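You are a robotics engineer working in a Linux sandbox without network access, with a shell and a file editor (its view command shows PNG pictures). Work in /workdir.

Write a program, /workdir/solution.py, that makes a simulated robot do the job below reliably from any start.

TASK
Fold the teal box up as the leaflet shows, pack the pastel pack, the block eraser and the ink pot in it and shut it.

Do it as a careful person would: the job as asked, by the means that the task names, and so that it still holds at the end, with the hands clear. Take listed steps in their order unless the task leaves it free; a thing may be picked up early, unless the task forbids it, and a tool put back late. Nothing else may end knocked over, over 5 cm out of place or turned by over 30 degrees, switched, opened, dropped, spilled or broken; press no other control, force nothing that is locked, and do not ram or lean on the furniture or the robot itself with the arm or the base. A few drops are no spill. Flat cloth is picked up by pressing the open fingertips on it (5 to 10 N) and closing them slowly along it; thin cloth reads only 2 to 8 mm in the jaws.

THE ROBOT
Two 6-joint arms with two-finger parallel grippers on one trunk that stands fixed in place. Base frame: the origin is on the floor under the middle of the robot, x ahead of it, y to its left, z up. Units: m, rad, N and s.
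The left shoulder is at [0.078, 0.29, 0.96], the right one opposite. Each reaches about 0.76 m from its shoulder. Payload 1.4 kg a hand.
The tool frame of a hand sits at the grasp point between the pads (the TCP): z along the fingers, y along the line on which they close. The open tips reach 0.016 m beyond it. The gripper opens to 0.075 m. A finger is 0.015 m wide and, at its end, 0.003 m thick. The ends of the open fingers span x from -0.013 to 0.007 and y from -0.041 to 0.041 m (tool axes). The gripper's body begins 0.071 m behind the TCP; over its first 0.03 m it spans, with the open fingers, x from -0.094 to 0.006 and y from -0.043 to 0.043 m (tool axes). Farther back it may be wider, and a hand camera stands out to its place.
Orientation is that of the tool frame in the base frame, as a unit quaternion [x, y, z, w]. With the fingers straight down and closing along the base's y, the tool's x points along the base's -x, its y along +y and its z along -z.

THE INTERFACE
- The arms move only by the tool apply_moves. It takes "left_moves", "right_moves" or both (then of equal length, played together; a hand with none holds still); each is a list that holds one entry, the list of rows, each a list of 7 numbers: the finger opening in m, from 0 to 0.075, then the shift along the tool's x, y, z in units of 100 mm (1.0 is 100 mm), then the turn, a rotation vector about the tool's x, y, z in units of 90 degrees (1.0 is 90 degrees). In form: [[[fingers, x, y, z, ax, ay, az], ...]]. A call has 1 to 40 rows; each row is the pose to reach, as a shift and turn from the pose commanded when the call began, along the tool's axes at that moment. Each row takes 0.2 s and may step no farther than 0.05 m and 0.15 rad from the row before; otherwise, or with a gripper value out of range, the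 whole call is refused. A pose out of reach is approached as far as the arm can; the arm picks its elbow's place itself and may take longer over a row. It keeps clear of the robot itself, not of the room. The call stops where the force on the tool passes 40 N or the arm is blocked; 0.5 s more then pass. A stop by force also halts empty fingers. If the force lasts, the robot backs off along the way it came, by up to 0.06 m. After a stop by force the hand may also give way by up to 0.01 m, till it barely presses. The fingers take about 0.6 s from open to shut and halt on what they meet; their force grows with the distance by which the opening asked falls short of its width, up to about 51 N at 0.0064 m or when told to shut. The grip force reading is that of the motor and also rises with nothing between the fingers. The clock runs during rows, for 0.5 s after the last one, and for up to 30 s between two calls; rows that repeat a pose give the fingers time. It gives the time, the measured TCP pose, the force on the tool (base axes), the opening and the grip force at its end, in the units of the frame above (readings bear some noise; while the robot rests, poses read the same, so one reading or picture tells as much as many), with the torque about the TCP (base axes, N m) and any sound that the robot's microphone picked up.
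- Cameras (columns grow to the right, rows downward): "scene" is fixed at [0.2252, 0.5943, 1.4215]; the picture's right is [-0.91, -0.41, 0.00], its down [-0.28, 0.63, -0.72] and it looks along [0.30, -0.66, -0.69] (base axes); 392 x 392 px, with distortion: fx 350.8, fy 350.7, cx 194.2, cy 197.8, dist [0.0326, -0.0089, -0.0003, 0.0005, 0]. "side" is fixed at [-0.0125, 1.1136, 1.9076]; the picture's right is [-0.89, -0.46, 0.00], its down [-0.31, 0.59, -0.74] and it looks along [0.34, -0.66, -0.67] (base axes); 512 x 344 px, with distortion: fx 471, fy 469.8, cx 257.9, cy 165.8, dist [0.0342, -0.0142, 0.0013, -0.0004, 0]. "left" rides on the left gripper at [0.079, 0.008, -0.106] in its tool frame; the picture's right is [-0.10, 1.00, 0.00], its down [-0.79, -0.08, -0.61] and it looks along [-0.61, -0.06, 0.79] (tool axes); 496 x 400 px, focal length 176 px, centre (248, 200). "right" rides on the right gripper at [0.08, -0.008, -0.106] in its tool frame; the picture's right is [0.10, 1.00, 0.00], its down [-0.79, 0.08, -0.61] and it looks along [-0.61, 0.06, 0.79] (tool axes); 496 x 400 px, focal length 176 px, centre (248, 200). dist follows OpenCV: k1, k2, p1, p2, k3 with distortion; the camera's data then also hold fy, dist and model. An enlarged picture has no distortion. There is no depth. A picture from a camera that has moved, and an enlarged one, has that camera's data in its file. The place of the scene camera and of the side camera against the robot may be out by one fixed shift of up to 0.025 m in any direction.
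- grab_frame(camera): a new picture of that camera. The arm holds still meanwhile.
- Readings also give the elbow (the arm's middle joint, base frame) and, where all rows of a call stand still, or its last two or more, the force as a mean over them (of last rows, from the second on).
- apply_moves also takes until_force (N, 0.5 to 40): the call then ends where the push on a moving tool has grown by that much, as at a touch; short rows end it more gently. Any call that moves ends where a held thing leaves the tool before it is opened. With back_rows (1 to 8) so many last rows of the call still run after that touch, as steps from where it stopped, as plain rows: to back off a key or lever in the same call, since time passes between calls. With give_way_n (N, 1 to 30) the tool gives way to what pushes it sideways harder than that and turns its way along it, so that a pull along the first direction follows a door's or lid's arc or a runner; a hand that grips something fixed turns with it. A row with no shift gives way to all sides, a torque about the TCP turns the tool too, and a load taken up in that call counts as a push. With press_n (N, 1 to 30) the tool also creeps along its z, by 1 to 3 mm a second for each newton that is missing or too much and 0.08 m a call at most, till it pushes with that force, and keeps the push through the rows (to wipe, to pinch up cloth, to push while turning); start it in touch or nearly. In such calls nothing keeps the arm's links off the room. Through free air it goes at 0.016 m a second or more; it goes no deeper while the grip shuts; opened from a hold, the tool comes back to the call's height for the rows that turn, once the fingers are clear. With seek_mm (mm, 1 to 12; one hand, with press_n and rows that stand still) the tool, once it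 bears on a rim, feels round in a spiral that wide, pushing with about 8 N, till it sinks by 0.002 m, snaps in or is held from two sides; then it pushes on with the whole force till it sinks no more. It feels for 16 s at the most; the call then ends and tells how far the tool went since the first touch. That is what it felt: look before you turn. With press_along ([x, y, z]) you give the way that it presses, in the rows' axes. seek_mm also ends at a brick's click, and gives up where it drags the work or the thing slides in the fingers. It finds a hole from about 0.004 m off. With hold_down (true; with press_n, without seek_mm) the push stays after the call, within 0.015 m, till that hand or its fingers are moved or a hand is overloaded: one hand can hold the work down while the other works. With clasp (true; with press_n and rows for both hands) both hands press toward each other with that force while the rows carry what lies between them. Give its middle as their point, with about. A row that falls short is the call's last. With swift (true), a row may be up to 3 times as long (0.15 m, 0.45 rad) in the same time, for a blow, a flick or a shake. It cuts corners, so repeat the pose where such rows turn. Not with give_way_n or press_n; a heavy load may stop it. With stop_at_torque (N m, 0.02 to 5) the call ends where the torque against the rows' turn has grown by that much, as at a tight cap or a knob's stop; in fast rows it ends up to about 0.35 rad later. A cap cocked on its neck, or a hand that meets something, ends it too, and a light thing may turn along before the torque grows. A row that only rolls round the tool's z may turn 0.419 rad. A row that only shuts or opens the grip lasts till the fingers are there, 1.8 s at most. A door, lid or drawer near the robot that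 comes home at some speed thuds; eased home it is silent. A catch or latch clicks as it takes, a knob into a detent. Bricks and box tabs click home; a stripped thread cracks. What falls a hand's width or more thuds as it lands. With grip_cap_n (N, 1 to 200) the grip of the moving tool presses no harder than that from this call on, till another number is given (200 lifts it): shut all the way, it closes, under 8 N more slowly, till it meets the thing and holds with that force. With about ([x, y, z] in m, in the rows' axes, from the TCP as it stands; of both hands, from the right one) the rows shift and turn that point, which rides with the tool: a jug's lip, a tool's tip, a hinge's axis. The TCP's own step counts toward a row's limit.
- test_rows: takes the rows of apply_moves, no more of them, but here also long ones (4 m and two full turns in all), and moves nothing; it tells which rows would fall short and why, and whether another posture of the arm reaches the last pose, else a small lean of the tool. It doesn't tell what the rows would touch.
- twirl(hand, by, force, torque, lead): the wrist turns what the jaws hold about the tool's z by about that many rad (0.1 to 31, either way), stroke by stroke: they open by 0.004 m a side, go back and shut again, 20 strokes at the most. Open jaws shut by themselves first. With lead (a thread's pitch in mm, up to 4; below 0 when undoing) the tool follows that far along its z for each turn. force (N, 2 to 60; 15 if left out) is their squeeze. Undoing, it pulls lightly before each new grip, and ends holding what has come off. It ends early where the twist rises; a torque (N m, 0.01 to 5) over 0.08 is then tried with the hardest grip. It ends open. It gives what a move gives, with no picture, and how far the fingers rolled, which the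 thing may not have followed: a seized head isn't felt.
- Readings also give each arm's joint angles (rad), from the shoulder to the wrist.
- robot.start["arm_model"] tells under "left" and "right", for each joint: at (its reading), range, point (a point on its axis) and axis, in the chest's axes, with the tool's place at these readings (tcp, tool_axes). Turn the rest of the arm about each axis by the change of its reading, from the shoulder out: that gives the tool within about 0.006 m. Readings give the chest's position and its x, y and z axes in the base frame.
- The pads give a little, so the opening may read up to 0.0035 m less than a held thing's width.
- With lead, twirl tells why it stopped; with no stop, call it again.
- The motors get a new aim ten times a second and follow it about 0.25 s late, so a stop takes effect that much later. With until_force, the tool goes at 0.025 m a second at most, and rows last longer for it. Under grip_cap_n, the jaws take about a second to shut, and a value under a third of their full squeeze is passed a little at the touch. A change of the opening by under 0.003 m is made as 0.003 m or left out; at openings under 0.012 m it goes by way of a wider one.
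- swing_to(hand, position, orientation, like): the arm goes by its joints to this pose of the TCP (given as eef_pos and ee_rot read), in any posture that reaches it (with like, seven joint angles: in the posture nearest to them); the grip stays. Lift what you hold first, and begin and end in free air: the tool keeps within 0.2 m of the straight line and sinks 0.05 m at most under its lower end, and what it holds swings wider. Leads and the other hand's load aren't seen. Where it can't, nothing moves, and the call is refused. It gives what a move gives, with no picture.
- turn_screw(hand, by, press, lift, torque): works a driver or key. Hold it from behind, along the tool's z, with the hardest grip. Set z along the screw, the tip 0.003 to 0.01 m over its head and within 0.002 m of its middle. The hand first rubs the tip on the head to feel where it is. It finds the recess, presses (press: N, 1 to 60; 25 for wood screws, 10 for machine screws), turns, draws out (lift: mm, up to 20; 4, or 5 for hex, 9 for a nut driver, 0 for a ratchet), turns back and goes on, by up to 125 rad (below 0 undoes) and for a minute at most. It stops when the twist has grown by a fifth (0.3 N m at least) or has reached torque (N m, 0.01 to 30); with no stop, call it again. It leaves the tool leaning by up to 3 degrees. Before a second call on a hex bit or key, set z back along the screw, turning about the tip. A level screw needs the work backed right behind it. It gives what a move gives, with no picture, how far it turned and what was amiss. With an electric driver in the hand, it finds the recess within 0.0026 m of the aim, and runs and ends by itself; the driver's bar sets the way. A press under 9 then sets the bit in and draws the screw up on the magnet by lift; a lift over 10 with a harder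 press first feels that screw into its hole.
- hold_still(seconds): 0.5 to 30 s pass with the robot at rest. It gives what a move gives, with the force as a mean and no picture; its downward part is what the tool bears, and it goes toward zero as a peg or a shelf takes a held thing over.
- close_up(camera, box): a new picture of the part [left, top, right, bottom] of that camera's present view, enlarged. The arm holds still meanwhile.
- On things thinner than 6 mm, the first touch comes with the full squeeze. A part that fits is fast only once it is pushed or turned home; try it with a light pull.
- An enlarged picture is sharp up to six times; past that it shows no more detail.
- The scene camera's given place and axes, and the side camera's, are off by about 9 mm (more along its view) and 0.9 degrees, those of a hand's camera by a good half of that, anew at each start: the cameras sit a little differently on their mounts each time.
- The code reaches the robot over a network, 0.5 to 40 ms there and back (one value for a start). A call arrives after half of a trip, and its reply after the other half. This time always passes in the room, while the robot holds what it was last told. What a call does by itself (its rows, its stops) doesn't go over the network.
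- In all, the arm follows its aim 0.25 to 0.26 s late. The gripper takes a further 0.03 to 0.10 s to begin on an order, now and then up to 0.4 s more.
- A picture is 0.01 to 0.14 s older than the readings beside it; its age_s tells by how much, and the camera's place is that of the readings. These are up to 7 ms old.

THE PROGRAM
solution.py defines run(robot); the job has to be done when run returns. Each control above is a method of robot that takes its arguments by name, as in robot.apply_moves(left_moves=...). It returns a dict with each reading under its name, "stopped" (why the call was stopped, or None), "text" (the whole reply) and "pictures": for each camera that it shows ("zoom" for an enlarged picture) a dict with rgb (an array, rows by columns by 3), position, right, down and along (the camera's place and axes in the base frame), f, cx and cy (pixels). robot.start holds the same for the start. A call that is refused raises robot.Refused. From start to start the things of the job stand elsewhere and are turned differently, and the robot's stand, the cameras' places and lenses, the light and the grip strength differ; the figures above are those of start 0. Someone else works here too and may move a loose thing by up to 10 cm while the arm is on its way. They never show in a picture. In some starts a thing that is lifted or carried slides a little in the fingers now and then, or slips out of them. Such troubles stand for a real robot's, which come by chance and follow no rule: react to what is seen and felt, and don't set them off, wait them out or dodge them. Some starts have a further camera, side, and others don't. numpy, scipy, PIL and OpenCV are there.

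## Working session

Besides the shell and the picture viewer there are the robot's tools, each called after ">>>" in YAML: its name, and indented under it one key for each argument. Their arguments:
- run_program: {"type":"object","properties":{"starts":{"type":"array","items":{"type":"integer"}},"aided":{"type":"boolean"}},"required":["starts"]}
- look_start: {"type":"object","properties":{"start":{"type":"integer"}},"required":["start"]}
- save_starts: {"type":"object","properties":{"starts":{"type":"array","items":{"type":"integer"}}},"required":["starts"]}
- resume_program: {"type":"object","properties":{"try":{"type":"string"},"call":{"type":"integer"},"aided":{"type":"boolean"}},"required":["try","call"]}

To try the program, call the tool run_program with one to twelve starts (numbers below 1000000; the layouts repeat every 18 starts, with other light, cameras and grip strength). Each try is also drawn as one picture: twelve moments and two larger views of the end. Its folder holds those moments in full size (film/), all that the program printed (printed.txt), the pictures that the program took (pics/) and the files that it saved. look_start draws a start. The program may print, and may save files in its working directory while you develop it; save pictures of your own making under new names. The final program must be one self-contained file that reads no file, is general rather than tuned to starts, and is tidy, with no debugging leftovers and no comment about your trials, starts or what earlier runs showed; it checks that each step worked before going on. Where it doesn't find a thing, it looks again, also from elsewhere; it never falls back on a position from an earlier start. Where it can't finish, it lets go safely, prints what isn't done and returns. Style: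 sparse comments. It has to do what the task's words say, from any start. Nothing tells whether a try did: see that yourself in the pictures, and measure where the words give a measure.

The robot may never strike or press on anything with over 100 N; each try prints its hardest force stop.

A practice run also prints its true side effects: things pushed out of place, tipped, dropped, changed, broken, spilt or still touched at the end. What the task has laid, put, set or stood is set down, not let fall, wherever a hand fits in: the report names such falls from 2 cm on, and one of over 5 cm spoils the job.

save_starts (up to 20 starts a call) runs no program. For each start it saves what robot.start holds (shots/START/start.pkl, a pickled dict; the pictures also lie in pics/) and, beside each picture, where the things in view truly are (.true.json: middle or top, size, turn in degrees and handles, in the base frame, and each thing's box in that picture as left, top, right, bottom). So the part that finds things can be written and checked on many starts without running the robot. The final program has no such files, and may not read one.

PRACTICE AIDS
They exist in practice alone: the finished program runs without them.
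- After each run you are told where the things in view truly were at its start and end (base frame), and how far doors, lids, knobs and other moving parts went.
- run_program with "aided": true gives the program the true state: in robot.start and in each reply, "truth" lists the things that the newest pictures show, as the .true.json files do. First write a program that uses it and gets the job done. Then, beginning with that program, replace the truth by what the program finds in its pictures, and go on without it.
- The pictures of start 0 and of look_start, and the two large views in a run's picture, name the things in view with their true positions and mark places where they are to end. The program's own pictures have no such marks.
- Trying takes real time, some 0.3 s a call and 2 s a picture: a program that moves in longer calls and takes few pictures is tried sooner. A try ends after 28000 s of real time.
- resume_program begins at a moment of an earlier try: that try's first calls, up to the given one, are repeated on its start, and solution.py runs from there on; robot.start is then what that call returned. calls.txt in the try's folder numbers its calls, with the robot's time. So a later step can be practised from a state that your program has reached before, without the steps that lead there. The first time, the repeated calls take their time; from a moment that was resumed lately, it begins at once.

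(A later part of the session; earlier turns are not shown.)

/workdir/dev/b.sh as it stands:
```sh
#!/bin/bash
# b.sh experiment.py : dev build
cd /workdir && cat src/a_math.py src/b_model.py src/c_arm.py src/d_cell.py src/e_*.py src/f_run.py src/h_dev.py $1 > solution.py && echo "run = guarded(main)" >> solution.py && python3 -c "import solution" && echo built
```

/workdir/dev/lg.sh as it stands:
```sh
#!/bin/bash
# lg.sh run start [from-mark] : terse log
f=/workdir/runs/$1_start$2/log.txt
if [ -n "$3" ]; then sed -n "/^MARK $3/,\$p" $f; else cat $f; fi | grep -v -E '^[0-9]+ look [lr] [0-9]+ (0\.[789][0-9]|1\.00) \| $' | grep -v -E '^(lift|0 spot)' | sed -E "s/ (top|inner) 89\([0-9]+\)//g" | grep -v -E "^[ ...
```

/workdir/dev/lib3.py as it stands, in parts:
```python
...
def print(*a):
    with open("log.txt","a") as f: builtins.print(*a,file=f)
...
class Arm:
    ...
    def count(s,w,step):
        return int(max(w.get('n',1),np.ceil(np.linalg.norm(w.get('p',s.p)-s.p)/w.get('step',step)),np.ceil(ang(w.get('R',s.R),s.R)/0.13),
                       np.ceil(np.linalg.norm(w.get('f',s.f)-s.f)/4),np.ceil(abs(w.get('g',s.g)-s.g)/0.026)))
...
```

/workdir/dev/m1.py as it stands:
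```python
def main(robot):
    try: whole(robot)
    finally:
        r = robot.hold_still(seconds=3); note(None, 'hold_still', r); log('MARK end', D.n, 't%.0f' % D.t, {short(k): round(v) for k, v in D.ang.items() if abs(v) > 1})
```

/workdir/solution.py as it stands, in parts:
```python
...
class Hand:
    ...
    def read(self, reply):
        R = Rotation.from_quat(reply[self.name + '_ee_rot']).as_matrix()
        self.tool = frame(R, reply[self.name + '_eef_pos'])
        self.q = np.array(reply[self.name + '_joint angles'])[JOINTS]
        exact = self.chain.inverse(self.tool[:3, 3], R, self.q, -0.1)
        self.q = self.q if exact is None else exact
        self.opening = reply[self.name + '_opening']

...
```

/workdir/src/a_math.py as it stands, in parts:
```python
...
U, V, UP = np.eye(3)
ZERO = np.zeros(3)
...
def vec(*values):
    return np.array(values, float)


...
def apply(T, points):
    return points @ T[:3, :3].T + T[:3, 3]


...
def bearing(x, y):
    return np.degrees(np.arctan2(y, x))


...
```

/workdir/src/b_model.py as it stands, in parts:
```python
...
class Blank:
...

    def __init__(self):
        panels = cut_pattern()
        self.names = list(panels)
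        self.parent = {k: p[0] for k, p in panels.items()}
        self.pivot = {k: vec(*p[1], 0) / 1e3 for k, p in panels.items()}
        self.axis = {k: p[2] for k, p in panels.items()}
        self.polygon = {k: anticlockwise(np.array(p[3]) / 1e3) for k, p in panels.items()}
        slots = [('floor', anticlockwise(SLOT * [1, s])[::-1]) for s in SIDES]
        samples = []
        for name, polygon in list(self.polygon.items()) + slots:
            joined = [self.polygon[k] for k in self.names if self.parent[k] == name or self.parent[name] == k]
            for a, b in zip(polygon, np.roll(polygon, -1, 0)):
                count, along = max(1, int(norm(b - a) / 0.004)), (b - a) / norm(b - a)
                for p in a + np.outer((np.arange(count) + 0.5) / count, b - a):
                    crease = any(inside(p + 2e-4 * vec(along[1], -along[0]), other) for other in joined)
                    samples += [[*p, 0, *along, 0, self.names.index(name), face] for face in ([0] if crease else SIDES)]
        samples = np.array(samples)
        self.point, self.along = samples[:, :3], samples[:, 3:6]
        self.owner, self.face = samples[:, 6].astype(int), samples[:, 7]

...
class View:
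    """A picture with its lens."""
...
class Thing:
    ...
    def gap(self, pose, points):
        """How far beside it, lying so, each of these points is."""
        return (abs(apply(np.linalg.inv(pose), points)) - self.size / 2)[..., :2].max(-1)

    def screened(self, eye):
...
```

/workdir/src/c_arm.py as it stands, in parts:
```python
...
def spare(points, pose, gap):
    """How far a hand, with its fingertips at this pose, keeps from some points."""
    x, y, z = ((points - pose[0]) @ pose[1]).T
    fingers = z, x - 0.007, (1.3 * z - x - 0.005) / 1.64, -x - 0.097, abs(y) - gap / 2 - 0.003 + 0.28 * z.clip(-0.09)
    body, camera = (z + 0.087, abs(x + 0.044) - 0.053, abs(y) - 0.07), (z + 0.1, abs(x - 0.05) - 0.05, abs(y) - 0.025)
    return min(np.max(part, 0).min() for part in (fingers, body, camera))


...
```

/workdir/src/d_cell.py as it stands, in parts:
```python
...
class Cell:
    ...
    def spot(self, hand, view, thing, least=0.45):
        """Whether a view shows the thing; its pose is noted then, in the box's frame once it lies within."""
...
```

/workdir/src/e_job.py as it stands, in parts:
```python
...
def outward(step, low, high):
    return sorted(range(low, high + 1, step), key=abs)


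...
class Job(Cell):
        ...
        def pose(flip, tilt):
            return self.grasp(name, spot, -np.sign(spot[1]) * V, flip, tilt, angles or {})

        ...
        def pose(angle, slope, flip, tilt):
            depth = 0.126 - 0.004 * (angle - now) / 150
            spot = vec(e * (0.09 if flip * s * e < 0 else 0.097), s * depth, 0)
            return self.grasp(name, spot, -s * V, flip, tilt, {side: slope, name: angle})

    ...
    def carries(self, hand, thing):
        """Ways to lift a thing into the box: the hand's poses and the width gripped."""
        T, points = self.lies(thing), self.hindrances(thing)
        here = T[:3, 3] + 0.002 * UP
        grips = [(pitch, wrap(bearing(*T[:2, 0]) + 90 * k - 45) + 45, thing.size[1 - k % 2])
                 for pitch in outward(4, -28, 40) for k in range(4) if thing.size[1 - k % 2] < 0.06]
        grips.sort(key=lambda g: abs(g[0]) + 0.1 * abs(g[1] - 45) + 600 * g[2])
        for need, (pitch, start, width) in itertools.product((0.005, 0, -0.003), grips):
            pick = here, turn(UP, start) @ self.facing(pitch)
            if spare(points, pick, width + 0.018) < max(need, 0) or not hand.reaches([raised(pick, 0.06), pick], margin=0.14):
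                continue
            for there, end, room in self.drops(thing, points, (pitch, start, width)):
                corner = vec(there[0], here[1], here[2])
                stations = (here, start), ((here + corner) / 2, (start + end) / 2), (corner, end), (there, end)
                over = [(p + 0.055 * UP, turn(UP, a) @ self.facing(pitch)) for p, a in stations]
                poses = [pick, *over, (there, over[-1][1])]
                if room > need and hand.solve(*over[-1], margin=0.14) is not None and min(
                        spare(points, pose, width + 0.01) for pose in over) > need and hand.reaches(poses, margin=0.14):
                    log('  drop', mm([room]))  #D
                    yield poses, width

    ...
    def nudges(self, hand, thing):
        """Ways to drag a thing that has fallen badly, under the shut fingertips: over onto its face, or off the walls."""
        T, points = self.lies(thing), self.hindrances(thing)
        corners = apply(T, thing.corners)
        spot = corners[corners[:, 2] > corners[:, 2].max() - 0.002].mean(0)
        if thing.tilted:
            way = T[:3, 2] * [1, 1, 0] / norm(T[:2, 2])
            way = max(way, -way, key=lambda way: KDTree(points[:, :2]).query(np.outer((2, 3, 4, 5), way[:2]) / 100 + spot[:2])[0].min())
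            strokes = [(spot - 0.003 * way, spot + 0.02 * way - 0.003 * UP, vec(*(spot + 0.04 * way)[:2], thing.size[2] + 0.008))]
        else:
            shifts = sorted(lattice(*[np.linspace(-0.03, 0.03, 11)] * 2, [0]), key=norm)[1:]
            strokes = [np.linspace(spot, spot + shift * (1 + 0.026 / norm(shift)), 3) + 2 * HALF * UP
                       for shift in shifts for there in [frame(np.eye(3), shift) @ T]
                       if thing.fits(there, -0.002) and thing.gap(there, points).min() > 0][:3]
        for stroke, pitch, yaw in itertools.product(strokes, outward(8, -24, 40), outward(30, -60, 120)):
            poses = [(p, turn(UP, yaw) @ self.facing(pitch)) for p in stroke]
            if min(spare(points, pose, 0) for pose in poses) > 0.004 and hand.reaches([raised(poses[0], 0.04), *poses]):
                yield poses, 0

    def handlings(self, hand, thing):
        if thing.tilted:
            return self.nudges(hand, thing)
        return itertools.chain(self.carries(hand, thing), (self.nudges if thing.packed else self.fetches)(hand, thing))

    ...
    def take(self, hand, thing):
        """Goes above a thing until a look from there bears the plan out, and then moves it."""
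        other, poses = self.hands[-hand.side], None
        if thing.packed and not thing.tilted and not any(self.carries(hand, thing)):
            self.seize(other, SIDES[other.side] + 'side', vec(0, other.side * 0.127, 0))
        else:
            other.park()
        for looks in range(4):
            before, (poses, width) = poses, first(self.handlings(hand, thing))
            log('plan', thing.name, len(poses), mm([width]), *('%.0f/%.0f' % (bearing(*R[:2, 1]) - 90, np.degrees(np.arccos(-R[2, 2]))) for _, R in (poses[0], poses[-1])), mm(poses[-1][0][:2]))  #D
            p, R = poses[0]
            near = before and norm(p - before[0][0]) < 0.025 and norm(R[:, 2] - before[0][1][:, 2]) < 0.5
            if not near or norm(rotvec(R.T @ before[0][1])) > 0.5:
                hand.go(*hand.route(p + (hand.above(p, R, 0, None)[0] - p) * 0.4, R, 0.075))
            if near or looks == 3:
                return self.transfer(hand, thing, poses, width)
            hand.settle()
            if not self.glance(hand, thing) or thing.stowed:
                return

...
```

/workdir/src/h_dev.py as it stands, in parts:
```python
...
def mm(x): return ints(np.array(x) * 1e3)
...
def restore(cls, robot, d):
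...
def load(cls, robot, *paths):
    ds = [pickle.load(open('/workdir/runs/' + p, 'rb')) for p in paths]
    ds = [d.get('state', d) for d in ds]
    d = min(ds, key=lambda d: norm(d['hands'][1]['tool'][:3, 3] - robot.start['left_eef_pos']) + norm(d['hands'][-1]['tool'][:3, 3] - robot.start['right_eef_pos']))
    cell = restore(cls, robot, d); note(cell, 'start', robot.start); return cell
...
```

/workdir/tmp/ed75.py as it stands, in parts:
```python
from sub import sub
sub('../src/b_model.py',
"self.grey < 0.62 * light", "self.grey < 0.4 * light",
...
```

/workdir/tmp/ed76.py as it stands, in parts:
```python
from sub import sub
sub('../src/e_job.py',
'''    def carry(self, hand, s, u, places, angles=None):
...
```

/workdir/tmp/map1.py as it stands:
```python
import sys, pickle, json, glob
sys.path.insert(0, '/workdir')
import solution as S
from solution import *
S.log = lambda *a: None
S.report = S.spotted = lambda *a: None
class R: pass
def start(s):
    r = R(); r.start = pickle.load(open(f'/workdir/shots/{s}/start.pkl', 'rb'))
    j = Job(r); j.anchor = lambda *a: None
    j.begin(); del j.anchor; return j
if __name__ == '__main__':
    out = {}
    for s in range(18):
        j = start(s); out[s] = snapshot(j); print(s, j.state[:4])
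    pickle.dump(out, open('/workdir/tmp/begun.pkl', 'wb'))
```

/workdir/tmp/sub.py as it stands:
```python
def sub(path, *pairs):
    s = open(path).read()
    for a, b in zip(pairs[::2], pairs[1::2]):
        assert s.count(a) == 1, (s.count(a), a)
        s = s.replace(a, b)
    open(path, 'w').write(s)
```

```bash
cd /workdir; dev/lg.sh 072 67 | awk '/^DROPPED/{p=1} p&&/spot r pack/{print; p=0; next} /^DROPPED|^RESULT|!!|TROUBLE|Error|MARK|stopped in/{print} /put r.*g0 \|/{print}' | cut -c1-150 | head -80; tail -3 runs/072_start67/log.txt | cut -c1-200
```

```text
DROPPED pastel pack -0.08
459 put r@5,-49,62 e0,0,2 f0,0,0 g0 | 
463 spot r pack 0.94 8,-36,-90 z8 tilt 0 err 1,-1,0 TILT 180 z11
RESULT pastel pack [  7. -36. -90.  11. 180.] tries 1
DROPPED pastel pack -0.07
487 put r@-1,-47,63 e2,2,3 f0,0,0 g0 | 
491 spot r pack 0.94 -1,-39,-91 z8 tilt 0 err 0,0,-1 TILT 0 z11
RESULT pastel pack [ -2. -39.  90.  11.   0.] tries 1
DROPPED pastel pack -0.06
516 put r@-1,-50,58 e2,-1,-2 f0,0,1 g0 | 
520 spot r pack 0.94 1,-35,-89 z8 tilt 0 err 1,0,-0 TILT 180 z11
RESULT pastel pack [  0. -35. -89.  11. 180.] tries 1
DROPPED pastel pack -0.075
547 put r@-1,-50,62 e2,-1,2 f0,0,-1 g0 | 
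551 spot r pack 0.81 0,-88,-88 z22 tilt 90 err 2,0,-45 TILT 90 z25
   >> 561 stopped in row 6 (right hand): the force on the tool passed its limit at 40 N (the readings are from after the stop); the commanded pose is 
561 !! pack: a move was cut short  | box 0.356 0.114 -1 t0
RESULT pastel pack [ -3. -69.  91.  11.   0.] tries 4
609 put r@-1,-37,25 e-1,-17,5 f0,4,-8 g0 | 
DROPPED pastel pack -0.065
642 put r@6,-51,59 e1,-2,-1 f0,0,-1 g0 | 
646 spot r pack 0.94 6,-46,-90 z8 tilt 0 err 1,0,1 TILT 180 z11
RESULT pastel pack [  5. -46. -91.  11. 180.] tries 1
DROPPED pastel pack -0.055
672 put r@6,-50,55 e1,-1,-5 f0,0,2 g0 | 
676 spot r pack 0.92 16,-78,91 z20 tilt 35 err 2,0,1 TILT 140 z24
RESULT pastel pack [ 14. -78. -90.  24. 140.] tries 2
689 put r@-3,-30,16 e-3,-10,-14 f0,0,0 g0 | 
707 put r@-5,-30,24 e-5,-10,-18 f0,0,0 g0 | 
724 put r@1,-34,17 e1,-14,-3 f-1,2,-5 g0 | 
DROPPED pastel pack -0.083
753 put r@6,-50,60 e1,-1,0 f0,0,-1 g0 | 
757 spot r pack 0.84 3,-123,-94 z24 tilt 65 err 3,-5,-4 TILT 90 z22
824 put r@-3,-152,18 e-10,-3,-7 f1,0,-1 g0 | 
RESULT pastel pack [ -2. -49.  90.  11.   0.] tries 5
DROPPED pastel pack -0.068
884 put r@-4,-48,62 e-1,1,2 f0,0,-1 g0 | 
888 spot r pack 0.94 0,-46,92 z8 tilt 0 err 1,0,-0 TILT 180 z11
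RESULT pastel pack [ -0. -46. -88.  11. 180.] tries 1
901 put r@-3,-40,19 e-3,-20,-1 f0,3,-6 g0 | 
918 put r@0,-40,19 e0,-20,-1 f-1,3,-7 g0 | 
936 put r@1,-40,19 e1,-20,-1 f0,4,-7 g0 | 
TROUBLE no hand reaches 942 
942 spot r eraser 0.90 6,7,-74 err 3,1,-0
942 spot r pot 0.61 -8,51,84 err 4,3,-6
TROUBLE no hand reaches 942 
```

```bash
cd /workdir; dev/lg.sh 072 67 | grep -v -E 'drop [0-9-]|eraser|pot [0-9]' | awk '/^551/{p=1} /^611/{p=0} /^676/{p=1} /^690/{p=0} p' | cut -c1-150; python3 -c "
import cv2,pickle,numpy as np,glob
fs=[glob.glob('runs/072_start67/spot_%d*.pkl'%n)[0] for n in (551,555,676)]
ims=[pickle.load(open(f,'rb'))['rgb'][:260,60:440,::-1] for f in fs]
cv2.imwrite('tmp/v.png',cv2.resize(np.hstack(ims),None,fx=1.3,fy=1.3,interpolation=cv2.INTER_CUBIC))
" || ls runs/072_start67 | grep spot_55
```

```text
551 look r 160 0.71 RW 102(99) | 
551 spot r pack 0.81 0,-88,-88 z22 tilt 90 err 2,0,-45 TILT 90 z25
plan pastel pack 3 0 0/0 0/0 -2,-48
555 look r 130 0.75 RW 102(99) | 
555 spot r pack 0.87 1,-86,-93 z22 tilt 90 err 3,2,-50 TILT 90 z25
plan pastel pack 3 0 0/0 0/0 3,-46
560 took r@1,-88,48 e0,1,3 f0,0,-5 g0 | 
   >> 561 stopped in row 6 (right hand): the force on the tool passed its limit at 40 N (the readings are from after the stop); the commanded pose is 
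561 !! pack: a move was cut short  | box 0.356 0.114 -1 t0
567 look l 220 0.81 LBE 92(86) RW 103(99) | 
570 look r 199 0.68 LBE 90(86) RW 103(99) lid 3(-1) | 
570 spot r pack 0.85 1,-66,-87 z8 tilt 0 err 3,3,2 TILT 0 z11
berth 373,130 0.0 gain 0.014
575 look l 133 0.71 LBE 90(86) RW 102(99) lid 2(-1) | 
578 carried l@11,116,28 e-1,-1,0 f0,0,0 g2 | box 0.366 0.127 -1 t1
580 look l 140 0.74 LBE 90(86) RW 101(99) | box 0.366 0.127 -1 t0
plan pastel pack 3 0 60/24 60/24 1,-28
589 look r 189 0.69 | box 0.367 0.126 0 t0
589 spot r pack 0.63 -21,-77,175 z34 tilt 50 err -18,-8,84 TILT 0 z11
plan pastel pack 3 0 -30/0 -30/0 -19,-55
593 spot r pack 0.92 0,-68,91 z8 tilt 0 err 3,1,0 TILT 0 z11
plan pastel pack 3 0 30/24 30/24 0,-30
596 spot r pack 0.94 1,-65,-90 z8 tilt 0 err 4,4,-1 TILT 0 z11
RESULT pastel pack [ -3. -69.  91.  11.   0.] tries 4
608 took r@1,-64,22 e0,1,2 f0,0,-5 g0 | 
609 put r@-1,-37,25 e-1,-17,5 f0,4,-8 g0 | 
613 look r 137 0.91 flap 61(64) | 
613 spot r pack 0.91 -1,-45,-89 z8 tilt 0 err -2,-1,0 TILT 0 z11
615 look r 150 0.88 flap 61(64) | 
615 spot r pack 0.92 -1,-45,-89 z8 tilt 0 err -2,-1,0 TILT 0 z11
plan pastel pack 6 45 -0/12 0/12 5,-49
636 spot r pack 0.92 -27,-166,-90 err 0,-1,0
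plan pastel pack 6 45 0/8 0/8 5,-49
640 took r@-27,-166,4 e0,0,2 f0,0,-3 g45 | 
DROPPED pastel pack -0.065
642 over r@6,-51,59 e1,-2,-1 f0,0,-1 g0 | 
642 put r@6,-51,59 e1,-2,-1 f0,0,-1 g0 | 
646 spot r pack 0.94 6,-46,-90 z8 tilt 0 err 1,0,1 TILT 180 z11
RESULT pastel pack [  5. -46. -91.  11. 180.] tries 1
plan pastel pack 6 45 0/4 0/4 5,-49
667 spot r pack 0.90 -34,-169,-89 err 0,-1,1 TILT 180 z8
plan pastel pack 6 45 1/4 0/4 5,-49
670 took r@-33,-168,4 e1,0,2 f0,0,-2 g45 | 
DROPPED pastel pack -0.055
672 over r@6,-50,55 e1,-1,-5 f0,0,2 g0 | 
672 put r@6,-50,55 e1,-1,-5 f0,0,2 g0 | 
676 spot r pack 0.92 16,-78,91 z20 tilt 35 err 2,0,1 TILT 140 z24
RESULT pastel pack [ 14. -78. -90.  24. 140.] tries 2
680 look l 131 0.69 flap 61(64) | 
688 took r@19,-69,26 e3,3,-3 f-1,-1,-2 g0 | 
689 put r@-3,-30,16 e-3,-10,-14 f0,0,0 g0 | 
693 look r 79 0.84 flap 60(64) | 
693 spot r pack 0.89 12,-79,-85 z24 tilt 25 err -2,-2,5 TILT 145 z23
695 look r 98 0.88 flap 60(64) | 
695 spot r pack 0.90 6,-77,-82 z34 tilt 50 err -8,0,8 TILT 145 z23
700 look l 142 0.68 flap 61(64) | 
706 took r@-7,-88,26 e-5,-10,-15 f0,0,0 g0 | box 0.369 0.127 1 t0
707 put r@-5,-30,24 e-5,-10,-18 f0,0,0 g0 | 
711 look r 119 0.78 flap 60(64) | 
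711 spot r pack 0.90 14,-75,92 z8 tilt 0 err 1,-2,2 TILT 180 z11
713 look r 133 0.82 flap 60(64) | 
713 spot r pack 0.90 14,-75,-88 z8 tilt 0 err 1,-2,2 TILT 180 z11
718 look l 136 0.67 RW 103(99) flap 59(64) | 
723 took r@13,-76,16 e-1,-1,-4 f0,0,-3 g0 | 
724 put r@1,-34,17 e1,-14,-3 f-1,2,-5 g0 | 
728 look r 147 0.87 RW 103(99) flap 59(64) | 
728 spot r pack 0.93 5,-35,-90 z8 tilt 0 err 0,0,0 TILT 180 z11
730 look r 167 0.92 RW 103(99) flap 60(64) | 
730 spot r pack 0.93 4,-35,-89 z8 tilt 0 err 0,0,1 TILT 180 z11
plan pastel pack 6 45 2/12 0/12 5,-49
746 look r 218 0.79 LBE 89(86) RW 102(99) flap 61(64) | 
746 spot r pack 0.92 -29,-167,-89 err 1,0,1 TILT 180 z8
plan pastel pack 6 45 1/12 0/12 5,-49
751 took r@-29,-167,4 e0,-1,2 f0,0,-3 g45 | 
DROPPED pastel pack -0.083
753 over r@6,-50,60 e1,-1,0 f0,0,-1 g0 | 
753 put r@6,-50,60 e1,-1,0 f0,0,-1 g0 | 
757 look r 189 0.83 RW 102(99) flap 60(64) | 
757 spot r pack 0.84 3,-123,-94 z24 tilt 65 err 3,-5,-4 TILT 90 z22
berth 365,110 0.0 gain 0.047
762 look l 149 0.80 flap 60(64) | 
766 carried l@-6,87,27 e1,1,-1 f0,0,1 g2 | box 0.362 0.113 0 t0
768 look l 137 0.79 flap 60(64) | 
773 look r 97 0.72 RW 101(99) flap 60(64) | 
773 spot r pack 0.97 9,-111,89 z22 tilt 90 err 2,1,-1 TILT 89 z23
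779 took r@220,-169,7 e1,-2,5 f1,1,-3 g27 | 
780 over r@2,8,59 e-3,1,-1 f0,0,-1 g27 | 
781 look r 146 0.66 RW 102(99) flap 61(64) | 
784 put r@5,8,7 e0,1,2 f1,1,-3 g27 | 
788 look r 193 0.86 RW 102(99) flap 61(64) | box 0.362 0.115 0 t0
788 spot r pack 0.89 11,-122,-92 z24 tilt 65 err 4,-9,-4 TILT 90 z22
berth 365,90 0.0 gain 0.039
792 look l 144 0.82 RW 101(99) flap 60(64) | 
795 carried l@0,79,25 e1,1,-2 f0,0,1 g2 | box 0.360 0.093 -1 t0
797 look l 135 0.78 flap 60(64) | 
802 look r 128 0.66 flap 61(64) | 
802 spot r pack 0.96 8,-111,89 z22 tilt 90 err 2,0,-1 TILT 89 z23
807 took r@43,-183,1 e0,1,-1 f0,0,-1 g34 | 
808 over r@-10,48,59 e1,-1,-1 f0,0,0 g34 | 
809 look r 91 0.76 flap 60(64) | 
813 put r@-10,49,6 e1,0,1 f0,0,0 g34 | 
817 spot r pack 0.00 
plan pastel pack 3 0 90/40 90/40 9,-152
820 spot r pack 0.90 8,-111,-91 z24 tilt 65 err 1,1,-1 TILT 89 z23
plan pastel pack 3 0 90/24 90/24 8,-149
823 took r@8,-107,48 e0,-1,0 f0,0,-4 g0 | 
824 put r@-3,-152,18 e-10,-3,-7 f1,0,-1 g0 | 
828 spot r pack 0.91 10,-129,-89 z8 tilt 0 err 2,2,1 TILT 0 z8
berth 365,130 0.0 gain 0.123
836 carried l@4,137,25 e1,0,-1 f0,0,1 g2 | box 0.363 0.128 0 t0
plan pastel pack 6 45 -1/0 0/0 -3,-49
843 spot r pack 0.89 4,-167,-90 z8 tilt 0 err 1,-2,1 TILT 0 z8
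plan pastel pack 6 45 -0/0 0/0 -3,-49
849 took r@3,-167,4 e-1,0,2 f0,0,-3 g45 | 
850 over r@-6,-50,60 e-3,-1,0 f0,0,-1 g45 | 
851 look r 126 0.67 | 
854 put r@-1,-50,5 e2,-1,0 f0,0,-2 g45 | 
858 look r 143 0.69 RW 102(99) | 
858 spot r pack 0.94 2,-48,-89 err 4,1,1
RESULT pastel pack [ -2. -49.  90.  11.   0.] tries 5
plan pastel pack 6 45 0/0 0/0 -3,-49
879 spot r pack 0.92 -45,-164,-90 err -1,0,0
plan pastel pack 6 45 0/0 0/0 -3,-49
882 took r@-46,-165,0 e-1,-1,-2 f0,0,-1 g45 | 
DROPPED pastel pack -0.068
884 over r@-4,-48,62 e-1,1,2 f0,0,-1 g0 | 
884 put r@-4,-48,62 e-1,1,2 f0,0,-1 g0 | 
888 spot r pack 0.94 0,-46,92 z8 tilt 0 err 1,0,-0 TILT 180 z11
RESULT pastel pack [ -0. -46. -88.  11. 180.] tries 1
900 took r@1,-49,18 e1,-2,-2 f0,0,-3 g0 | 
901 put r@-3,-40,19 e-3,-20,-1 f0,3,-6 g0 | 
905 look r 137 0.72 flap 61(64) | 
905 spot r pack 0.93 5,-42,-88 z8 tilt 0 err 4,0,-0 TILT 180 z11
907 look r 170 0.80 flap 61(64) | 
907 spot r pack 0.93 4,-42,-88 z8 tilt 0 err 3,0,-0 TILT 180 z11
911 look l 157 0.81 flap 60(64) | 
917 took r@5,-44,17 e2,-1,-3 f0,0,-4 g0 | box 0.359 0.125 -1 t0
918 put r@0,-40,19 e0,-20,-1 f-1,3,-7 g0 | 
922 look r 162 0.78 flap 59(64) | 
922 spot r pack 0.92 4,-42,-87 z8 tilt 0 err 6,0,2 TILT 180 z11
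924 look r 185 0.82 flap 59(64) | 
924 spot r pack 0.92 3,-42,-88 z8 tilt 0 err 5,0,1 TILT 180 z11
929 look l 166 0.81 flap 59(64) | 
935 took r@6,-44,18 e2,-1,-2 f0,0,-4 g0 | 
936 put r@1,-40,19 e1,-20,-1 f0,4,-7 g0 | 
940 look r 161 0.75 flap 59(64) | 
940 spot r pack 0.92 5,-42,-87 z8 tilt 0 err 5,0,1 TILT 180 z11
942 look r 188 0.82 flap 59(64) | 
942 spot r pack 0.93 4,-42,-88 z8 tilt 0 err 5,0,0 TILT 180 z11
TROUBLE no hand reaches 942 
```

```bash
cd /workdir/tmp; cat > ed77.py <<'EOF'
from sub import sub
sub('../src/e_job.py',
'''            strokes = [(spot - 0.003 * way, spot + 0.02 * way - 0.003 * UP, vec(*(spot + 0.04 * way)[:2], thing.size[2] + 0.008))]
''', '''            end = vec(*(spot + 0.045 * way)[:2], thing.size[2] + 0.008)
            strokes = [(spot + d * way - max(d, 0) / 2 * UP, spot + 0.024 * way - 0.006 * UP, end) for d in (-0.003, 0.003, 0.009)]
''',
'''        if thing.tilted:
            return self.nudges(hand, thing)
        return itertools.chain(self.carries(hand, thing), (self.nudges if thing.packed else self.fetches)(hand, thing))
''', '''        drags = self.nudges if thing.packed or thing.tilted else self.fetches
        return itertools.chain(self.carries(hand, thing), drags(hand, thing))
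''',
"                 for pitch in outward(4, -28, 40) for k in range(4) if thing.size[1 - k % 2] < 0.06]\n",
"                 for pitch in outward(4, -28, 40) for k in range(4) if thing.size[1 - k % 2] < 0.06 and not thing.tilted]\n",
"if thing.packed and not thing.tilted and not any(self.carries(hand, thing)):", "if thing.packed and not any(self.carries(hand, thing)):",
"if min(spare(points, pose, 0) for pose in poses) > 0.004 and", "if min(spare(points, pose, 0) for pose in poses) > 0.002 and")
sub('../src/b_model.py',
"        return (abs(apply(np.linalg.inv(pose), points)) - self.size / 2)[..., :2].max(-1)\n",
"        beyond = abs(apply(np.linalg.inv(pose), points) - self.corners.mean(0)) - self.size / 2\n        return (beyond if pose[2, 2] < 0.95 else beyond[..., :2]).max(-1)\n")
EOF
python3 ed77.py; cd ..; dev/b.sh dev/m1.py; cd tmp; cat > rep11.py <<'EOF'
from map1 import *
for n in 551, 676, 757, 773:
    f = glob.glob('/workdir/runs/072_start67/spot_%d_p.pkl' % n)[0]; d = pickle.load(open(f, 'rb'))
    j = restore(Job, R(), d['state']); h = j.hands[-1]; t = j.things[0]
    v = View(dict(rgb=d['rgb'], f=d['f'], cx=d['c'][0] + 0.5, cy=d['c'][1] + 0.5, right=U, down=V, along=UP, position=ZERO))
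    j.spot(h, v, t)
    for poses, w in itertools.islice(j.handlings(h, t), 1):
        print(n, t.packed, t.stowed, [mm(p) for p, _ in poses], poses[0][1][:, 2].round(2), '%.0f' % bearing(*poses[0][1][:2, 1]))
EOF
python3 rep11.py; grep -n -E "\bD\.|\b(log|say|seen|report|spotted|note|mark|ints|mm)\(" ../src/[a-f]*.py | grep -v '#D$'
```

```text
built
551 True False ['0,-91,45', '-1,-64,39', '-2,-43,25'] [ 0.  0. -1.] 90
676 True False ['16,-95,40', '16,-68,34', '16,-47,25'] [ 0.14  0.   -0.99] 90
757 False False ['3,-119,48', '1,-145,42', '0,-166,25'] [ 0.  0. -1.] 90
773 False False ['9,-108,45', '8,-135,39', '8,-156,25'] [ 0.  0. -1.] 90
../src/b_model.py:148:        chroma = -np.diff(np.log(self.smooth + 12))
```

```bash
cd /workdir; dev/lg.sh 068 66 | grep -E -B4 -A2 '!!|MOVED shirt' | cut -c1-200 | head -70
```

```text
117 carried l@63,-152,27 e1,1,-2 f0,0,2 g2 | box 0.415 0.106 -160 t0
119 look l 169 0.74 | box 0.416 0.106 -159 t0
swing 405,50/225 388,40/240 371,40/255 356,50/270 345,40/285 335,50/300 324,40/315 320,60/330 320,80/345 320,110
122 look l 150 0.84 RS 83(80) | 
126 carried l@12,-123,33 e2,0,2 f0,0,-1 g2 | box 0.326 0.117 0 t2 MOVED shirt -3,8,1 MOVED pack -4,-26,-4 LS 98 front 2 top 1
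128 look l 174 0.94 | box 0.324 0.115 0 t0 LS 80
MARK 02 128 t225 {'LBE': -1, 'LS': 80, 'RS': 80, 'LFE': -1, 'top': 1}
--
141 look r 275 0.71 | RBE 86 RS 80
MARK 03 141 t257 {'LBE': -1, 'RBE': 86, 'LS': 80, 'RS': 80, 'LFE': -1, 'top': 1, 'inner': 1}
plan right front ear 40,125 (80, -1, -24)
   >> 145 right hand out of reach, approached as far as the arm can: row 4 (row 4: the arm would meet the robot's body; short by 0.004 m and 0.0 rad)
145 !! fold in the right front ear: a move was cut short  | RS 79
157 look l 201 0.86 LS 83(80) RS 82(79) | 
158 hold l@-13,48,0 e-3,3,-3 f0,0,-19 g0 | 
--
167 look r 165 0.83 LS 84(80) | RFE 24
plan right front ear 64,125 (80, -1, -12)
170 look r 223 0.82 LS 85(80) | 
   >> 171 right hand out of reach, approached as far as the arm can: row 4 (row 4: the arm would meet the robot's body; short by 0.004 m and 0.0 rad)
171 !! fold in the right front ear: a move was cut short  | 
179 look l 298 0.86 | box 0.324 0.117 0 t0
184 hold l@-12,48,0 e-2,3,-3 f0,0,-19 g0 | 
--
231 look l 206 0.82 RS 82(78) | LBE 86 LS 78
MARK 05 231 t465 {'LBE': 86, 'RBE': 86, 'LS': 78, 'RS': 78, 'LFE': 1, 'RFE': 85, 'top': 1, 'inner': 1}
plan left front ear 0,100 (80, -1, 0)
235 look l 129 0.79 RS 82(78) | 
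240 rolled l@-52,72,27 e2,2,-2 f1,0,2 g5 | MOVED shirt -21,17,16 LS 87 LFE 99
244 look l 244 0.85 RS 84(78) | LS 80 LFE 52
plan left front ear 72,150 (80, 1, 0)
   >> 245 left hand out of reach, approached as far as the arm can: row 12 (row 12: the arm would meet the robot's body; short by 0.002 m and 0.105 rad)
245 !! fold in the left front ear: a move was cut short  | 
259 hold r@-16,-50,-2 e-6,-5,-5 f0,0,-19 g0 | 
plan left front ear 74,150 (80, 1, 0)
--
285 look r 182 0.65 | box 0.325 0.116 -1 t0 RS 79 front 30
289 clamp r@13,-101,18 e1,1,-3 f0,2,-14 g2 | RS 90 RFE 86
plan front -8
   >> 290 left hand out of reach, approached as far as the arm can: row 16 (row 16: the arm would meet the robot's body; short by 0.01 m and 0.017 rad)
290 !! roll in the front wall: a move was cut short  | 
298 look l 312 0.77 LBE 91(86) | box 0.326 0.119 -1 t0 RS 80
304 clamp r@11,-100,17 e-1,1,-4 f0,2,-13 g2 | box 0.325 0.119 0 t0 RS 90
plan front -15
   >> 305 left hand out of reach, approached as far as the arm can: row 16 (row 16: the arm would meet the robot's body; short by 0.006 m and 0.0 rad)
305 !! roll in the front wall: a move was cut short  | 
313 look l 331 0.81 LBE 90(86) | box 0.326 0.122 -1 t0 RS 80
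berth 325,110 0.0 gain 0.014
322 carried l@2,98,26 e1,-1,-1 f0,0,0 g2 | box 0.328 0.114 1 t0 MOVED shirt 16,-18,-16 LS 76
324 look l 231 0.80 LBE 90(86) | MOVED shirt 0,6,0
330 clamp r@12,-100,18 e0,1,-3 f0,2,-14 g2 | box 0.328 0.113 2 t0 RS 90
plan front -15
```

```bash
cd /workdir; for r in "064 30" "066 48" "068 66"; do echo "== $r"; dev/lg.sh $r | grep -E '^berth|^swing|!!|MARK (02|07|11|14)|out of reach' | cut -c1-150; done; python3 -c "
import cv2
a=cv2.imread('shots/12/pics/000_scene.png') if True else None
import glob
fs=sorted(glob.glob('runs/068_start66/film/*')); print(fs)
"
```

```text
== 064 30
berth 410,110 201.0 gain 0.097
swing 405,50/225 388,50/240 371,60/255 356,70/270 345,60/285 335,50/300 324,60/315 320,80/330 320,100/345 320,110
MARK 02 92 t185 {'LS': 81, 'RS': 79, 'LFE': -1, 'top': 1}
MARK 07 237 t487 {'LBE': 86, 'LS': 89, 'RBE': 87, 'RS': 89, 'LFE': 90, 'RFE': 90, 'front': 89, 'top': 87, 'inner': 92}
berth 312,60 0.0 gain 0.045
berth 320,100 0.0 gain 0.028
MARK 11 368 t759 {'LBE': 86, 'LW': 90, 'LS': 89, 'RW': 91, 'RBE': 87, 'RS': 89, 'LFE': 90, 'back': 39, 'RFE': 90, 'flap': 64, 'front': 89, 'top': 86, 
berth 365,100 0.0 gain 0.056
MARK 14 445 t922 {'LBE': 86, 'LW': 90, 'LS': 89, 'RW': 91, 'RBE': 87, 'RS': 89, 'LFE': 90, 'back': 39, 'RFE': 90, 'flap': 64, 'front': 89, 'top': 86, 
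== 066 48
berth 430,40 174.0 gain 0.021
berth 410,100 201.0 gain 0.096
swing 405,50/225 388,40/240 371,60/255 357,70/270 349,50/285 341,50/300 333,60/315 330,80/330 330,100/345 330,110
MARK 02 131 t218 {'RBE': -1, 'LS': 80, 'RS': 78, 'RFE': -1, 'top': 1}
berth 325,110 0.0 gain 0.025
   >> 256 left hand out of reach, approached as far as the arm can: row 1 (row 1: the arm would meet the robot's body; short by 0.004 m and 0.0 rad)
256 !! roll in the front wall: a move was cut short  | 
   >> 271 left hand out of reach, approached as far as the arm can: row 15 (row 15: the arm would meet the robot's body; short by 0.011 m and 0.017 ra
271 !! roll in the front wall: a move was cut short  | 
MARK 07 323 t623 {'LBE': 86, 'RBE': 86, 'LS': 89, 'RS': 89, 'front': 89, 'RFE': 90, 'top': 82, 'LFE': 90, 'inner': 97}
berth 312,90 -6.0 gain 0.056
MARK 11 446 t884 {'back': 37, 'flap': 64, 'LW': 91, 'LBE': 86, 'RW': 92, 'RBE': 86, 'LS': 90, 'RS': 89, 'front': 89, 'RFE': 90, 'top': 82, 'LFE': 90, 
berth 365,100 0.0 gain 0.058
MARK 14 519 t1041 {'back': 36, 'flap': 64, 'LW': 91, 'LBE': 86, 'RW': 92, 'RBE': 86, 'LS': 90, 'RS': 89, 'front': 89, 'RFE': 90, 'top': 82, 'LFE': 90,
== 068 66
berth 420,40 174.0 gain 0.031
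berth 410,100 201.0 gain 0.082
swing 405,50/225 388,40/240 371,40/255 356,50/270 345,40/285 335,50/300 324,40/315 320,60/330 320,80/345 320,110
MARK 02 128 t225 {'LBE': -1, 'LS': 80, 'RS': 80, 'LFE': -1, 'top': 1}
   >> 145 right hand out of reach, approached as far as the arm can: row 4 (row 4: the arm would meet the robot's body; short by 0.004 m and 0.0 rad)
145 !! fold in the right front ear: a move was cut short  | RS 79
   >> 171 right hand out of reach, approached as far as the arm can: row 4 (row 4: the arm would meet the robot's body; short by 0.004 m and 0.0 rad)
171 !! fold in the right front ear: a move was cut short  | 
   >> 245 left hand out of reach, approached as far as the arm can: row 12 (row 12: the arm would meet the robot's body; short by 0.002 m and 0.105 ra
245 !! fold in the left front ear: a move was cut short  | 
   >> 290 left hand out of reach, approached as far as the arm can: row 16 (row 16: the arm would meet the robot's body; short by 0.01 m and 0.017 rad
290 !! roll in the front wall: a move was cut short  | 
   >> 305 left hand out of reach, approached as far as the arm can: row 16 (row 16: the arm would meet the robot's body; short by 0.006 m and 0.0 rad)
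305 !! roll in the front wall: a move was cut short  | 
berth 325,110 0.0 gain 0.014
MARK 07 366 t756 {'LBE': 86, 'RBE': 86, 'LS': 89, 'RS': 89, 'front': 89, 'LFE': 90, 'RFE': 90, 'top': 81, 'inner': 98}
berth 312,50 0.0 gain 0.110
berth 312,90 0.0 gain 0.027
berth 318,90 0.0 gain 0.021
MARK 11 494 t1048 {'back': 38, 'LW': 92, 'flap': 64, 'LBE': 86, 'RW': 95, 'RBE': 87, 'LS': 89, 'RS': 89, 'front': 89, 'LFE': 90, 'RFE': 90, 'top': 81,
berth 365,90 0.0 gain 0.053
MARK 14 586 t1248 {'back': 37, 'LW': 92, 'flap': 64, 'LBE': 86, 'RW': 95, 'RBE': 87, 'LS': 90, 'RS': 89, 'front': 89, 'LFE': 90, 'RFE': 90, 'top': 81,
['runs/068_start66/film/00_0s.png', 'runs/068_start66/film/01_35s.png', 'runs/068_start66/film/02_94s.png', 'runs/068_start66/film/03_138s.png', 'runs/068_start66/film/04_210s.png', 'runs/068_start66/film/05_297s.png', 'runs/068_start66/film/06_474s.png', 'runs/068_start66/film/07_658s.png', 'runs/068_start66/film/08_817s.png', 'runs/068_start66/film/09_958s.png', 'runs/068_start66/film/10_1187s.png', 'runs/068_start66/film/11_1339s.png']
```

View /workdir/runs/068_start66/film.png

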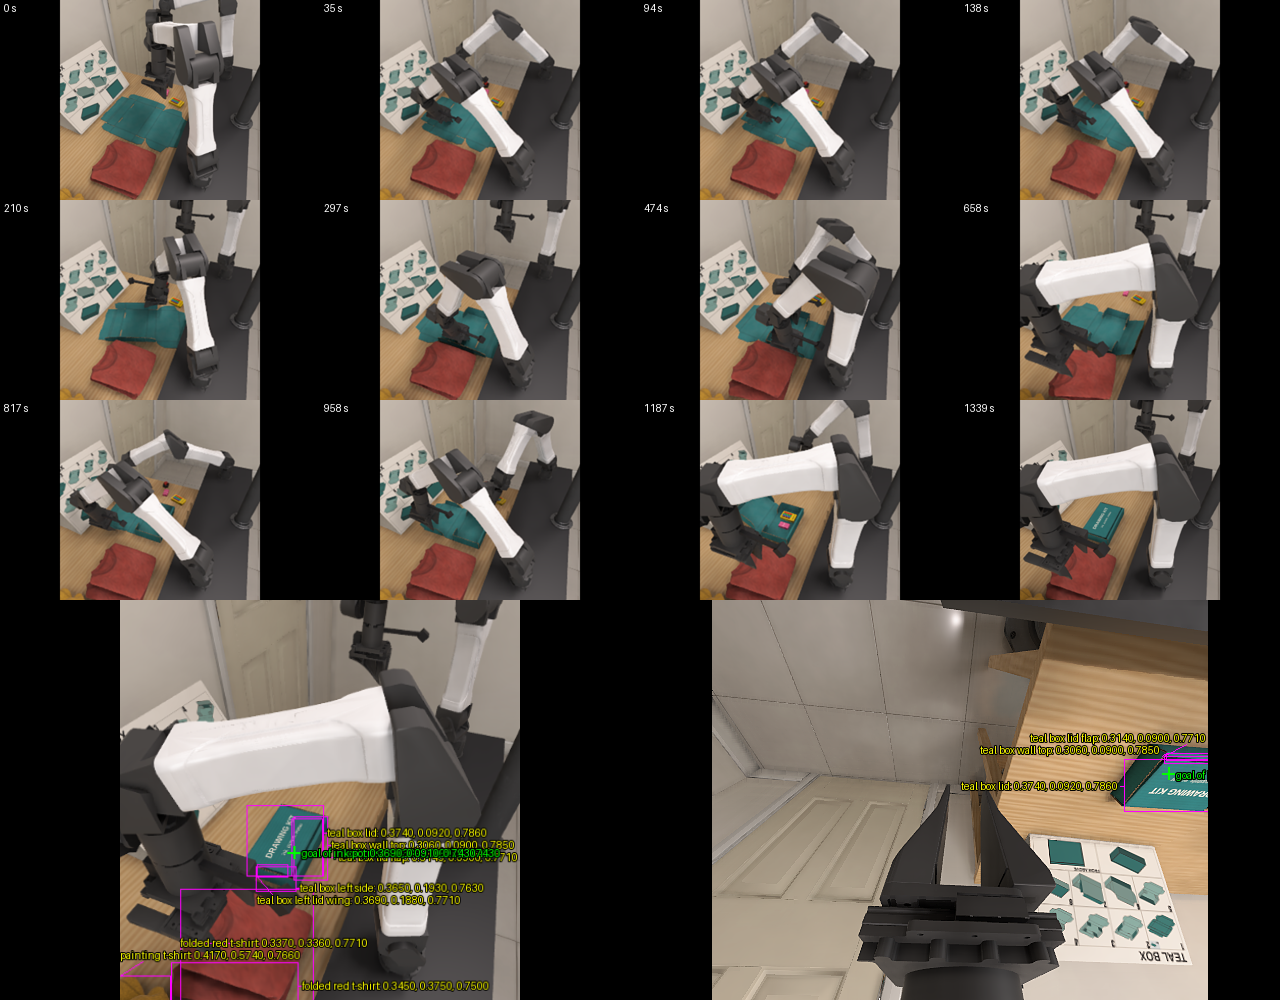

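```bash
cd /workdir; cat > dev/final.py <<'EOF'
import re, glob, ast, sys
text = ''.join(open(f).read() for f in sorted(glob.glob('/workdir/src/[a-f]_*.py')))
lines = [l for l in text.split('\n') if not l.rstrip().endswith('#D')]
text = '\n'.join(lines).rstrip() + '\n'
text = re.sub(r'\n{4,}', '\n\n\n', text)
tree = ast.parse(text)
names = {n.id for n in ast.walk(tree) if isinstance(n, ast.Name)}
assert not names & {'D', 'log', 'say', 'seen', 'report', 'spotted', 'note', 'ints', 'mm', 'open', 'pickle'}, names & {'D', 'log', 'say', 'seen', 'report', 'spotted', 'note', 'ints', 'mm', 'open', 'pickle'}
assert 'truth' not in text
open(sys.argv[1] if len(sys.argv) > 1 else '/workdir/solution.py', 'w').write(text)
used = [n.attr for n in ast.walk(tree) if isinstance(n, ast.Attribute)] + [n.id for n in ast.walk(tree) if isinstance(n, ast.Name) and isinstance(n.ctx, ast.Load)]
print('unused', [n.name for n in ast.walk(tree) if isinstance(n, (ast.FunctionDef, ast.ClassDef)) and n.name not in used and n.name not in ('run', '__init__')],
      [t.id for n in tree.body if isinstance(n, ast.Assign) for t in ast.walk(n.targets[0]) if isinstance(t, ast.Name) and t.id not in used])
print(text.count('\n'), 'lines; long:', sum(len(l) > 120 for l in text.split('\n')))
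EOF
python3 dev/final.py tmp/final_try.py; python3 -m pyflakes tmp/final_try.py 2>&1 | head; grep -n -v '#D$' src/[a-f]*.py | awk -F: '{l=$0; sub(/^[^:]*:[^:]*:/,"",l); if (length(l)>120) print $1":"$2":"l}' | sed 's/^src\///' ; sed -n 1,94p src/b_model.py
```

```text
unused ['feel'] []
1904 lines; long: 27
python3.13: No module named pyflakes
b_model.py:213:            self.stances = [(upright, np.eye(4), 1), ([(part - middle) @ turn(V, 90) + middle for part in upright], np.eye(4), 0.8)]
b_model.py:244:        return (abs(corners + (eye - corners) * (0.045 - corners[:, 2:]) / (eye[2] - corners[:, 2:])) > (0.06, 0.1, 1)).any()
b_model.py:293:        return mark @ own / (np.maximum(mark, own).sum() + 1) * (body @ np.maximum(own, dark)) / (body.sum() + 1), pose(x)
c_arm.py:14:    (-45, 0, -185, 42), (-45, 0, -50, 25), (-15, 0, -45, 22), (-10, 0, -10, 16), (35, 0, -120, 18), (80, 0, -108, 26)]) / 1e3
c_arm.py:205:            if q is None or not self.clear(q) or self.apart(q) < 0.008 or i == 0 and self.above(p, R, gap, q, margin)[1] is None:
c_arm.py:265:        poses = (self.solve(apply(back, vec(x, y, 0.98)), back[:3, :3] @ turn(V, -pitch) @ DOWN) for pitch in range(0, 60, 10))
d_cell.py:196:            best['angles'] = max(({**best['angles'], **dict(zip(names, a))} for a in itertools.product(*scans)), key=lambda a: (
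e_job.py:254:                T = np.linalg.inv(self.box()) @ self.box(vec(x, y, self.state[2] + 0.002, np.radians(yaw))) @ reared(rear)
e_job.py:306:        swing = [(*self.choose_place(np.interp(yaw, (225, 265, 320), (0.405, 0.36, last[0])), 0.11, yaw, -0.03, rear=13)[0], 13)
e_job.py:341:        worker.go(*trail([pose(course[0], *way)], gap=0.0045, rows=5), *trail((pose(a, *way) for a in course[1:]), pace=0.008))
e_job.py:426:        R = first(R for R in map(self.front_axes, range(0, 37, 4)) if hand.reaches([(self.rim() + 0.018 * out, R)], gap))
e_job.py:445:        """Rights a front wall that has sprung back half rolled, with the near finger; the far one ends above the roll."""
e_job.py:613:        hand.go(*trail((pose(tilt, *a, slide) for a in np.linspace((12, 0, last), (30, 0, 0.52 * last), 4)), pace=0.012))
e_job.py:644:        kept = np.vstack([UP + U] + [other.top(other.slot) for other in self.things if other is not thing and not other.packed])
e_job.py:661:                 for pitch in outward(4, -28, 40) for k in range(4) if thing.size[1 - k % 2] < 0.06 and not thing.tilted]
e_job.py:665:            if spare(points, pick, width + 0.018) < max(need, 0) or not hand.reaches([raised(pick, 0.06), pick], margin=0.14):
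e_job.py:681:        places = apply(back, lattice(np.arange(max(self.edge + 0.06, 0.3), 0.55, 0.015), np.arange(-0.3, 0.05, 0.015), [0]))
e_job.py:684:        room = np.minimum(self.room(apply(self.mapped(), paths), but=thing), KDTree(points[:, :2]).query(paths[..., :2])[0])
e_job.py:701:        """Ways to drag a thing that has fallen badly, under the shut fingertips: over onto its face, or off the walls."""
e_job.py:707:            way = max(way, -way, key=lambda way: KDTree(points[:, :2]).query(np.outer((2, 3, 4, 5), way[:2]) / 100 + spot[:2])[0].min())
e_job.py:709:            strokes = [(spot + d * way - max(d, 0) / 2 * UP, spot + 0.024 * way - 0.006 * UP, end) for d in (-0.003, 0.003, 0.009)]
e_job.py:801:        self.take(*first((self.hands[s], thing) for s in (-1, 1) for thing in loose if any(self.handlings(self.hands[s], thing))))
e_job.py:804:        """The shut fingers' edge on the lid's corner, so aslant that it keeps the box down; at last their tip on the lid."""
e_job.py:871:        prop.go(dict(EASE, p=p + 0.025 * UP, pace=0.008), dict(p=behind + vec(0.012, 0, 0.06), R=turn(U, -35) @ self.facing()),
e_job.py:878:            self.play({hand: [dict(self.cage(AJAR, 36, 0.025), push=3 * U - 1.5 * UP, rows=8), dict(push=force * U - 1.5 * UP, rows=4)],
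e_job.py:932:            return max(0, 0.005 - self.room(apply(self.mapped(), self.finger_room(s, 'side')), 0.025).min()), -s * self.ahead
f_run.py:14:        print(f'Stopped: {trouble}. Not done: {", ".join(dict.fromkeys(step[0] for step in steps)) or "all of the job"}.')
# ---------------------------------------------------------------- the blank

HALF = 0.0015
SIDES = {1: 'left ', -1: 'right '}
WOOD = vec(0.2, 0.31)
SLOT = np.array([(-60, 37.5), (-55.3, 37.5), (-55.3, 74.5), (-60, 74.5)]) / 1e3


def cut_pattern():
    """Each panel's parent, hinge (point and axis) and outline on the flat blank, in mm."""
    panels = {}
    for name, parent, u0, v0, u1, v1 in [
            ('floor', None, -64, 101.5, 64, 101.5), ('front', 'floor', -64, 102.5, -107.3, 102.5),
            ('top', 'front', -107.3, 98.5, -113.7, 98.5), ('inner', 'top', -113.7, 98, -153.8, 98),
            ('back', 'floor', 64, 101.5, 107.3, 101.5), ('lid', 'back', 107.3, 97, 225, 97),
            ('flap', 'lid', 225, 91, 257, 80.5)]:
        panels[name] = parent, (u0, 0), -np.sign(u0) * V, [(u0, v0), (u1, v1), (u1, -v1), (u0, -v0)]
    for s, n in SIDES.items():
        for name, parent, (u, v), axis, outline in [
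                ('side', 'floor', (0, 101.5), s * U, [(-60.5, 101.5), (-60.5, 145), (60.5, 145), (60.5, 101.5)]),
                ('front ear', n + 'side', (-60.5, 124), V,
                 [(-60.5, 105), (-115, 105), (-115, 133), (-95, 143), (-60.5, 143)]),
                ('back ear', n + 'side', (60.5, 124), -V,
                 [(60.5, 105), (60.5, 143), (90, 143), (108.5, 133), (108.5, 105)]),
                ('tab', 'inner', (-153.8, 56), V, [(-153.8, 39), (-156.8, 41), (-156.8, 72), (-153.8, 74)]),
                ('wing', 'lid', (170, 97), s * U,
                 [(110.7, 97), (114, 105.5), (121, 114.3), (133, 123.7), (149, 131.5), (201, 131.5), (215, 97)])]:
            panels[n + name] = parent, (u, s * v), axis, [(a, s * b) for a, b in outline]
    return panels


def inside(points, polygon):
    edge = np.roll(polygon, -1, 0) - polygon
    normal = np.c_[-edge[:, 1], edge[:, 0]]
    return (points @ normal.T >= (normal * polygon).sum(1)).all(-1)


def anticlockwise(polygon):
    (x, y), (nx, ny) = polygon.T, np.roll(polygon, -1, 0).T
    return polygon if (x * ny - y * nx).sum() > 0 else polygon[::-1]


class Blank:
    """The jointed model of the box and the edges of it that a camera sees."""

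    def __init__(self):
        panels = cut_pattern()
        self.names = list(panels)
        self.parent = {k: p[0] for k, p in panels.items()}
        self.pivot = {k: vec(*p[1], 0) / 1e3 for k, p in panels.items()}
        self.axis = {k: p[2] for k, p in panels.items()}
        self.polygon = {k: anticlockwise(np.array(p[3]) / 1e3) for k, p in panels.items()}
        slots = [('floor', anticlockwise(SLOT * [1, s])[::-1]) for s in SIDES]
        samples = []
        for name, polygon in list(self.polygon.items()) + slots:
            joined = [self.polygon[k] for k in self.names if self.parent[k] == name or self.parent[name] == k]
            for a, b in zip(polygon, np.roll(polygon, -1, 0)):
                count, along = max(1, int(norm(b - a) / 0.004)), (b - a) / norm(b - a)
                for p in a + np.outer((np.arange(count) + 0.5) / count, b - a):
                    crease = any(inside(p + 2e-4 * vec(along[1], -along[0]), other) for other in joined)
                    samples += [[*p, 0, *along, 0, self.names.index(name), face] for face in ([0] if crease else SIDES)]
        samples = np.array(samples)
        self.point, self.along = samples[:, :3], samples[:, 3:6]
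        self.owner, self.face = samples[:, 6].astype(int), samples[:, 7]

    def frames(self, angles):
        out = {'floor': frame(np.eye(3), HALF * UP)}
        for name in self.names[1:]:
            R, pivot = turn(self.axis[name], angles.get(name, 0)), self.pivot[name]
            out[name] = out[self.parent[name]] @ frame(R, pivot - R @ pivot)
        return out

    def stack(self, angles):
        return np.array(list(self.frames(angles).values()))

    def branch(self, names):
        """Which panels move with these hinges."""
        moved = set(names)
        for name in self.names:
            if self.parent[name] in moved:
                moved.add(name)
        return np.array([name in moved for name in self.names])

    def cloud(self, angles):
        T = self.stack(angles)[self.owner]
        return np.einsum('nij,nj->ni', T[:, :3, :3], self.point) + T[:, :3, 3]

    def surface(self, angles):
        grid = lattice(np.arange(-0.15, 0.26, 0.0202), np.arange(-0.14, 0.145, 0.02), [0])
        return np.vstack([apply(T, grid[inside(grid[:, :2], self.polygon[k])]) for k, T in self.frames(angles).items()])

    def depth(self, frames, rays, skip):
        depth = np.full(len(rays), np.inf)
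        for i, (T, polygon) in enumerate(zip(frames, self.polygon.values())):
```

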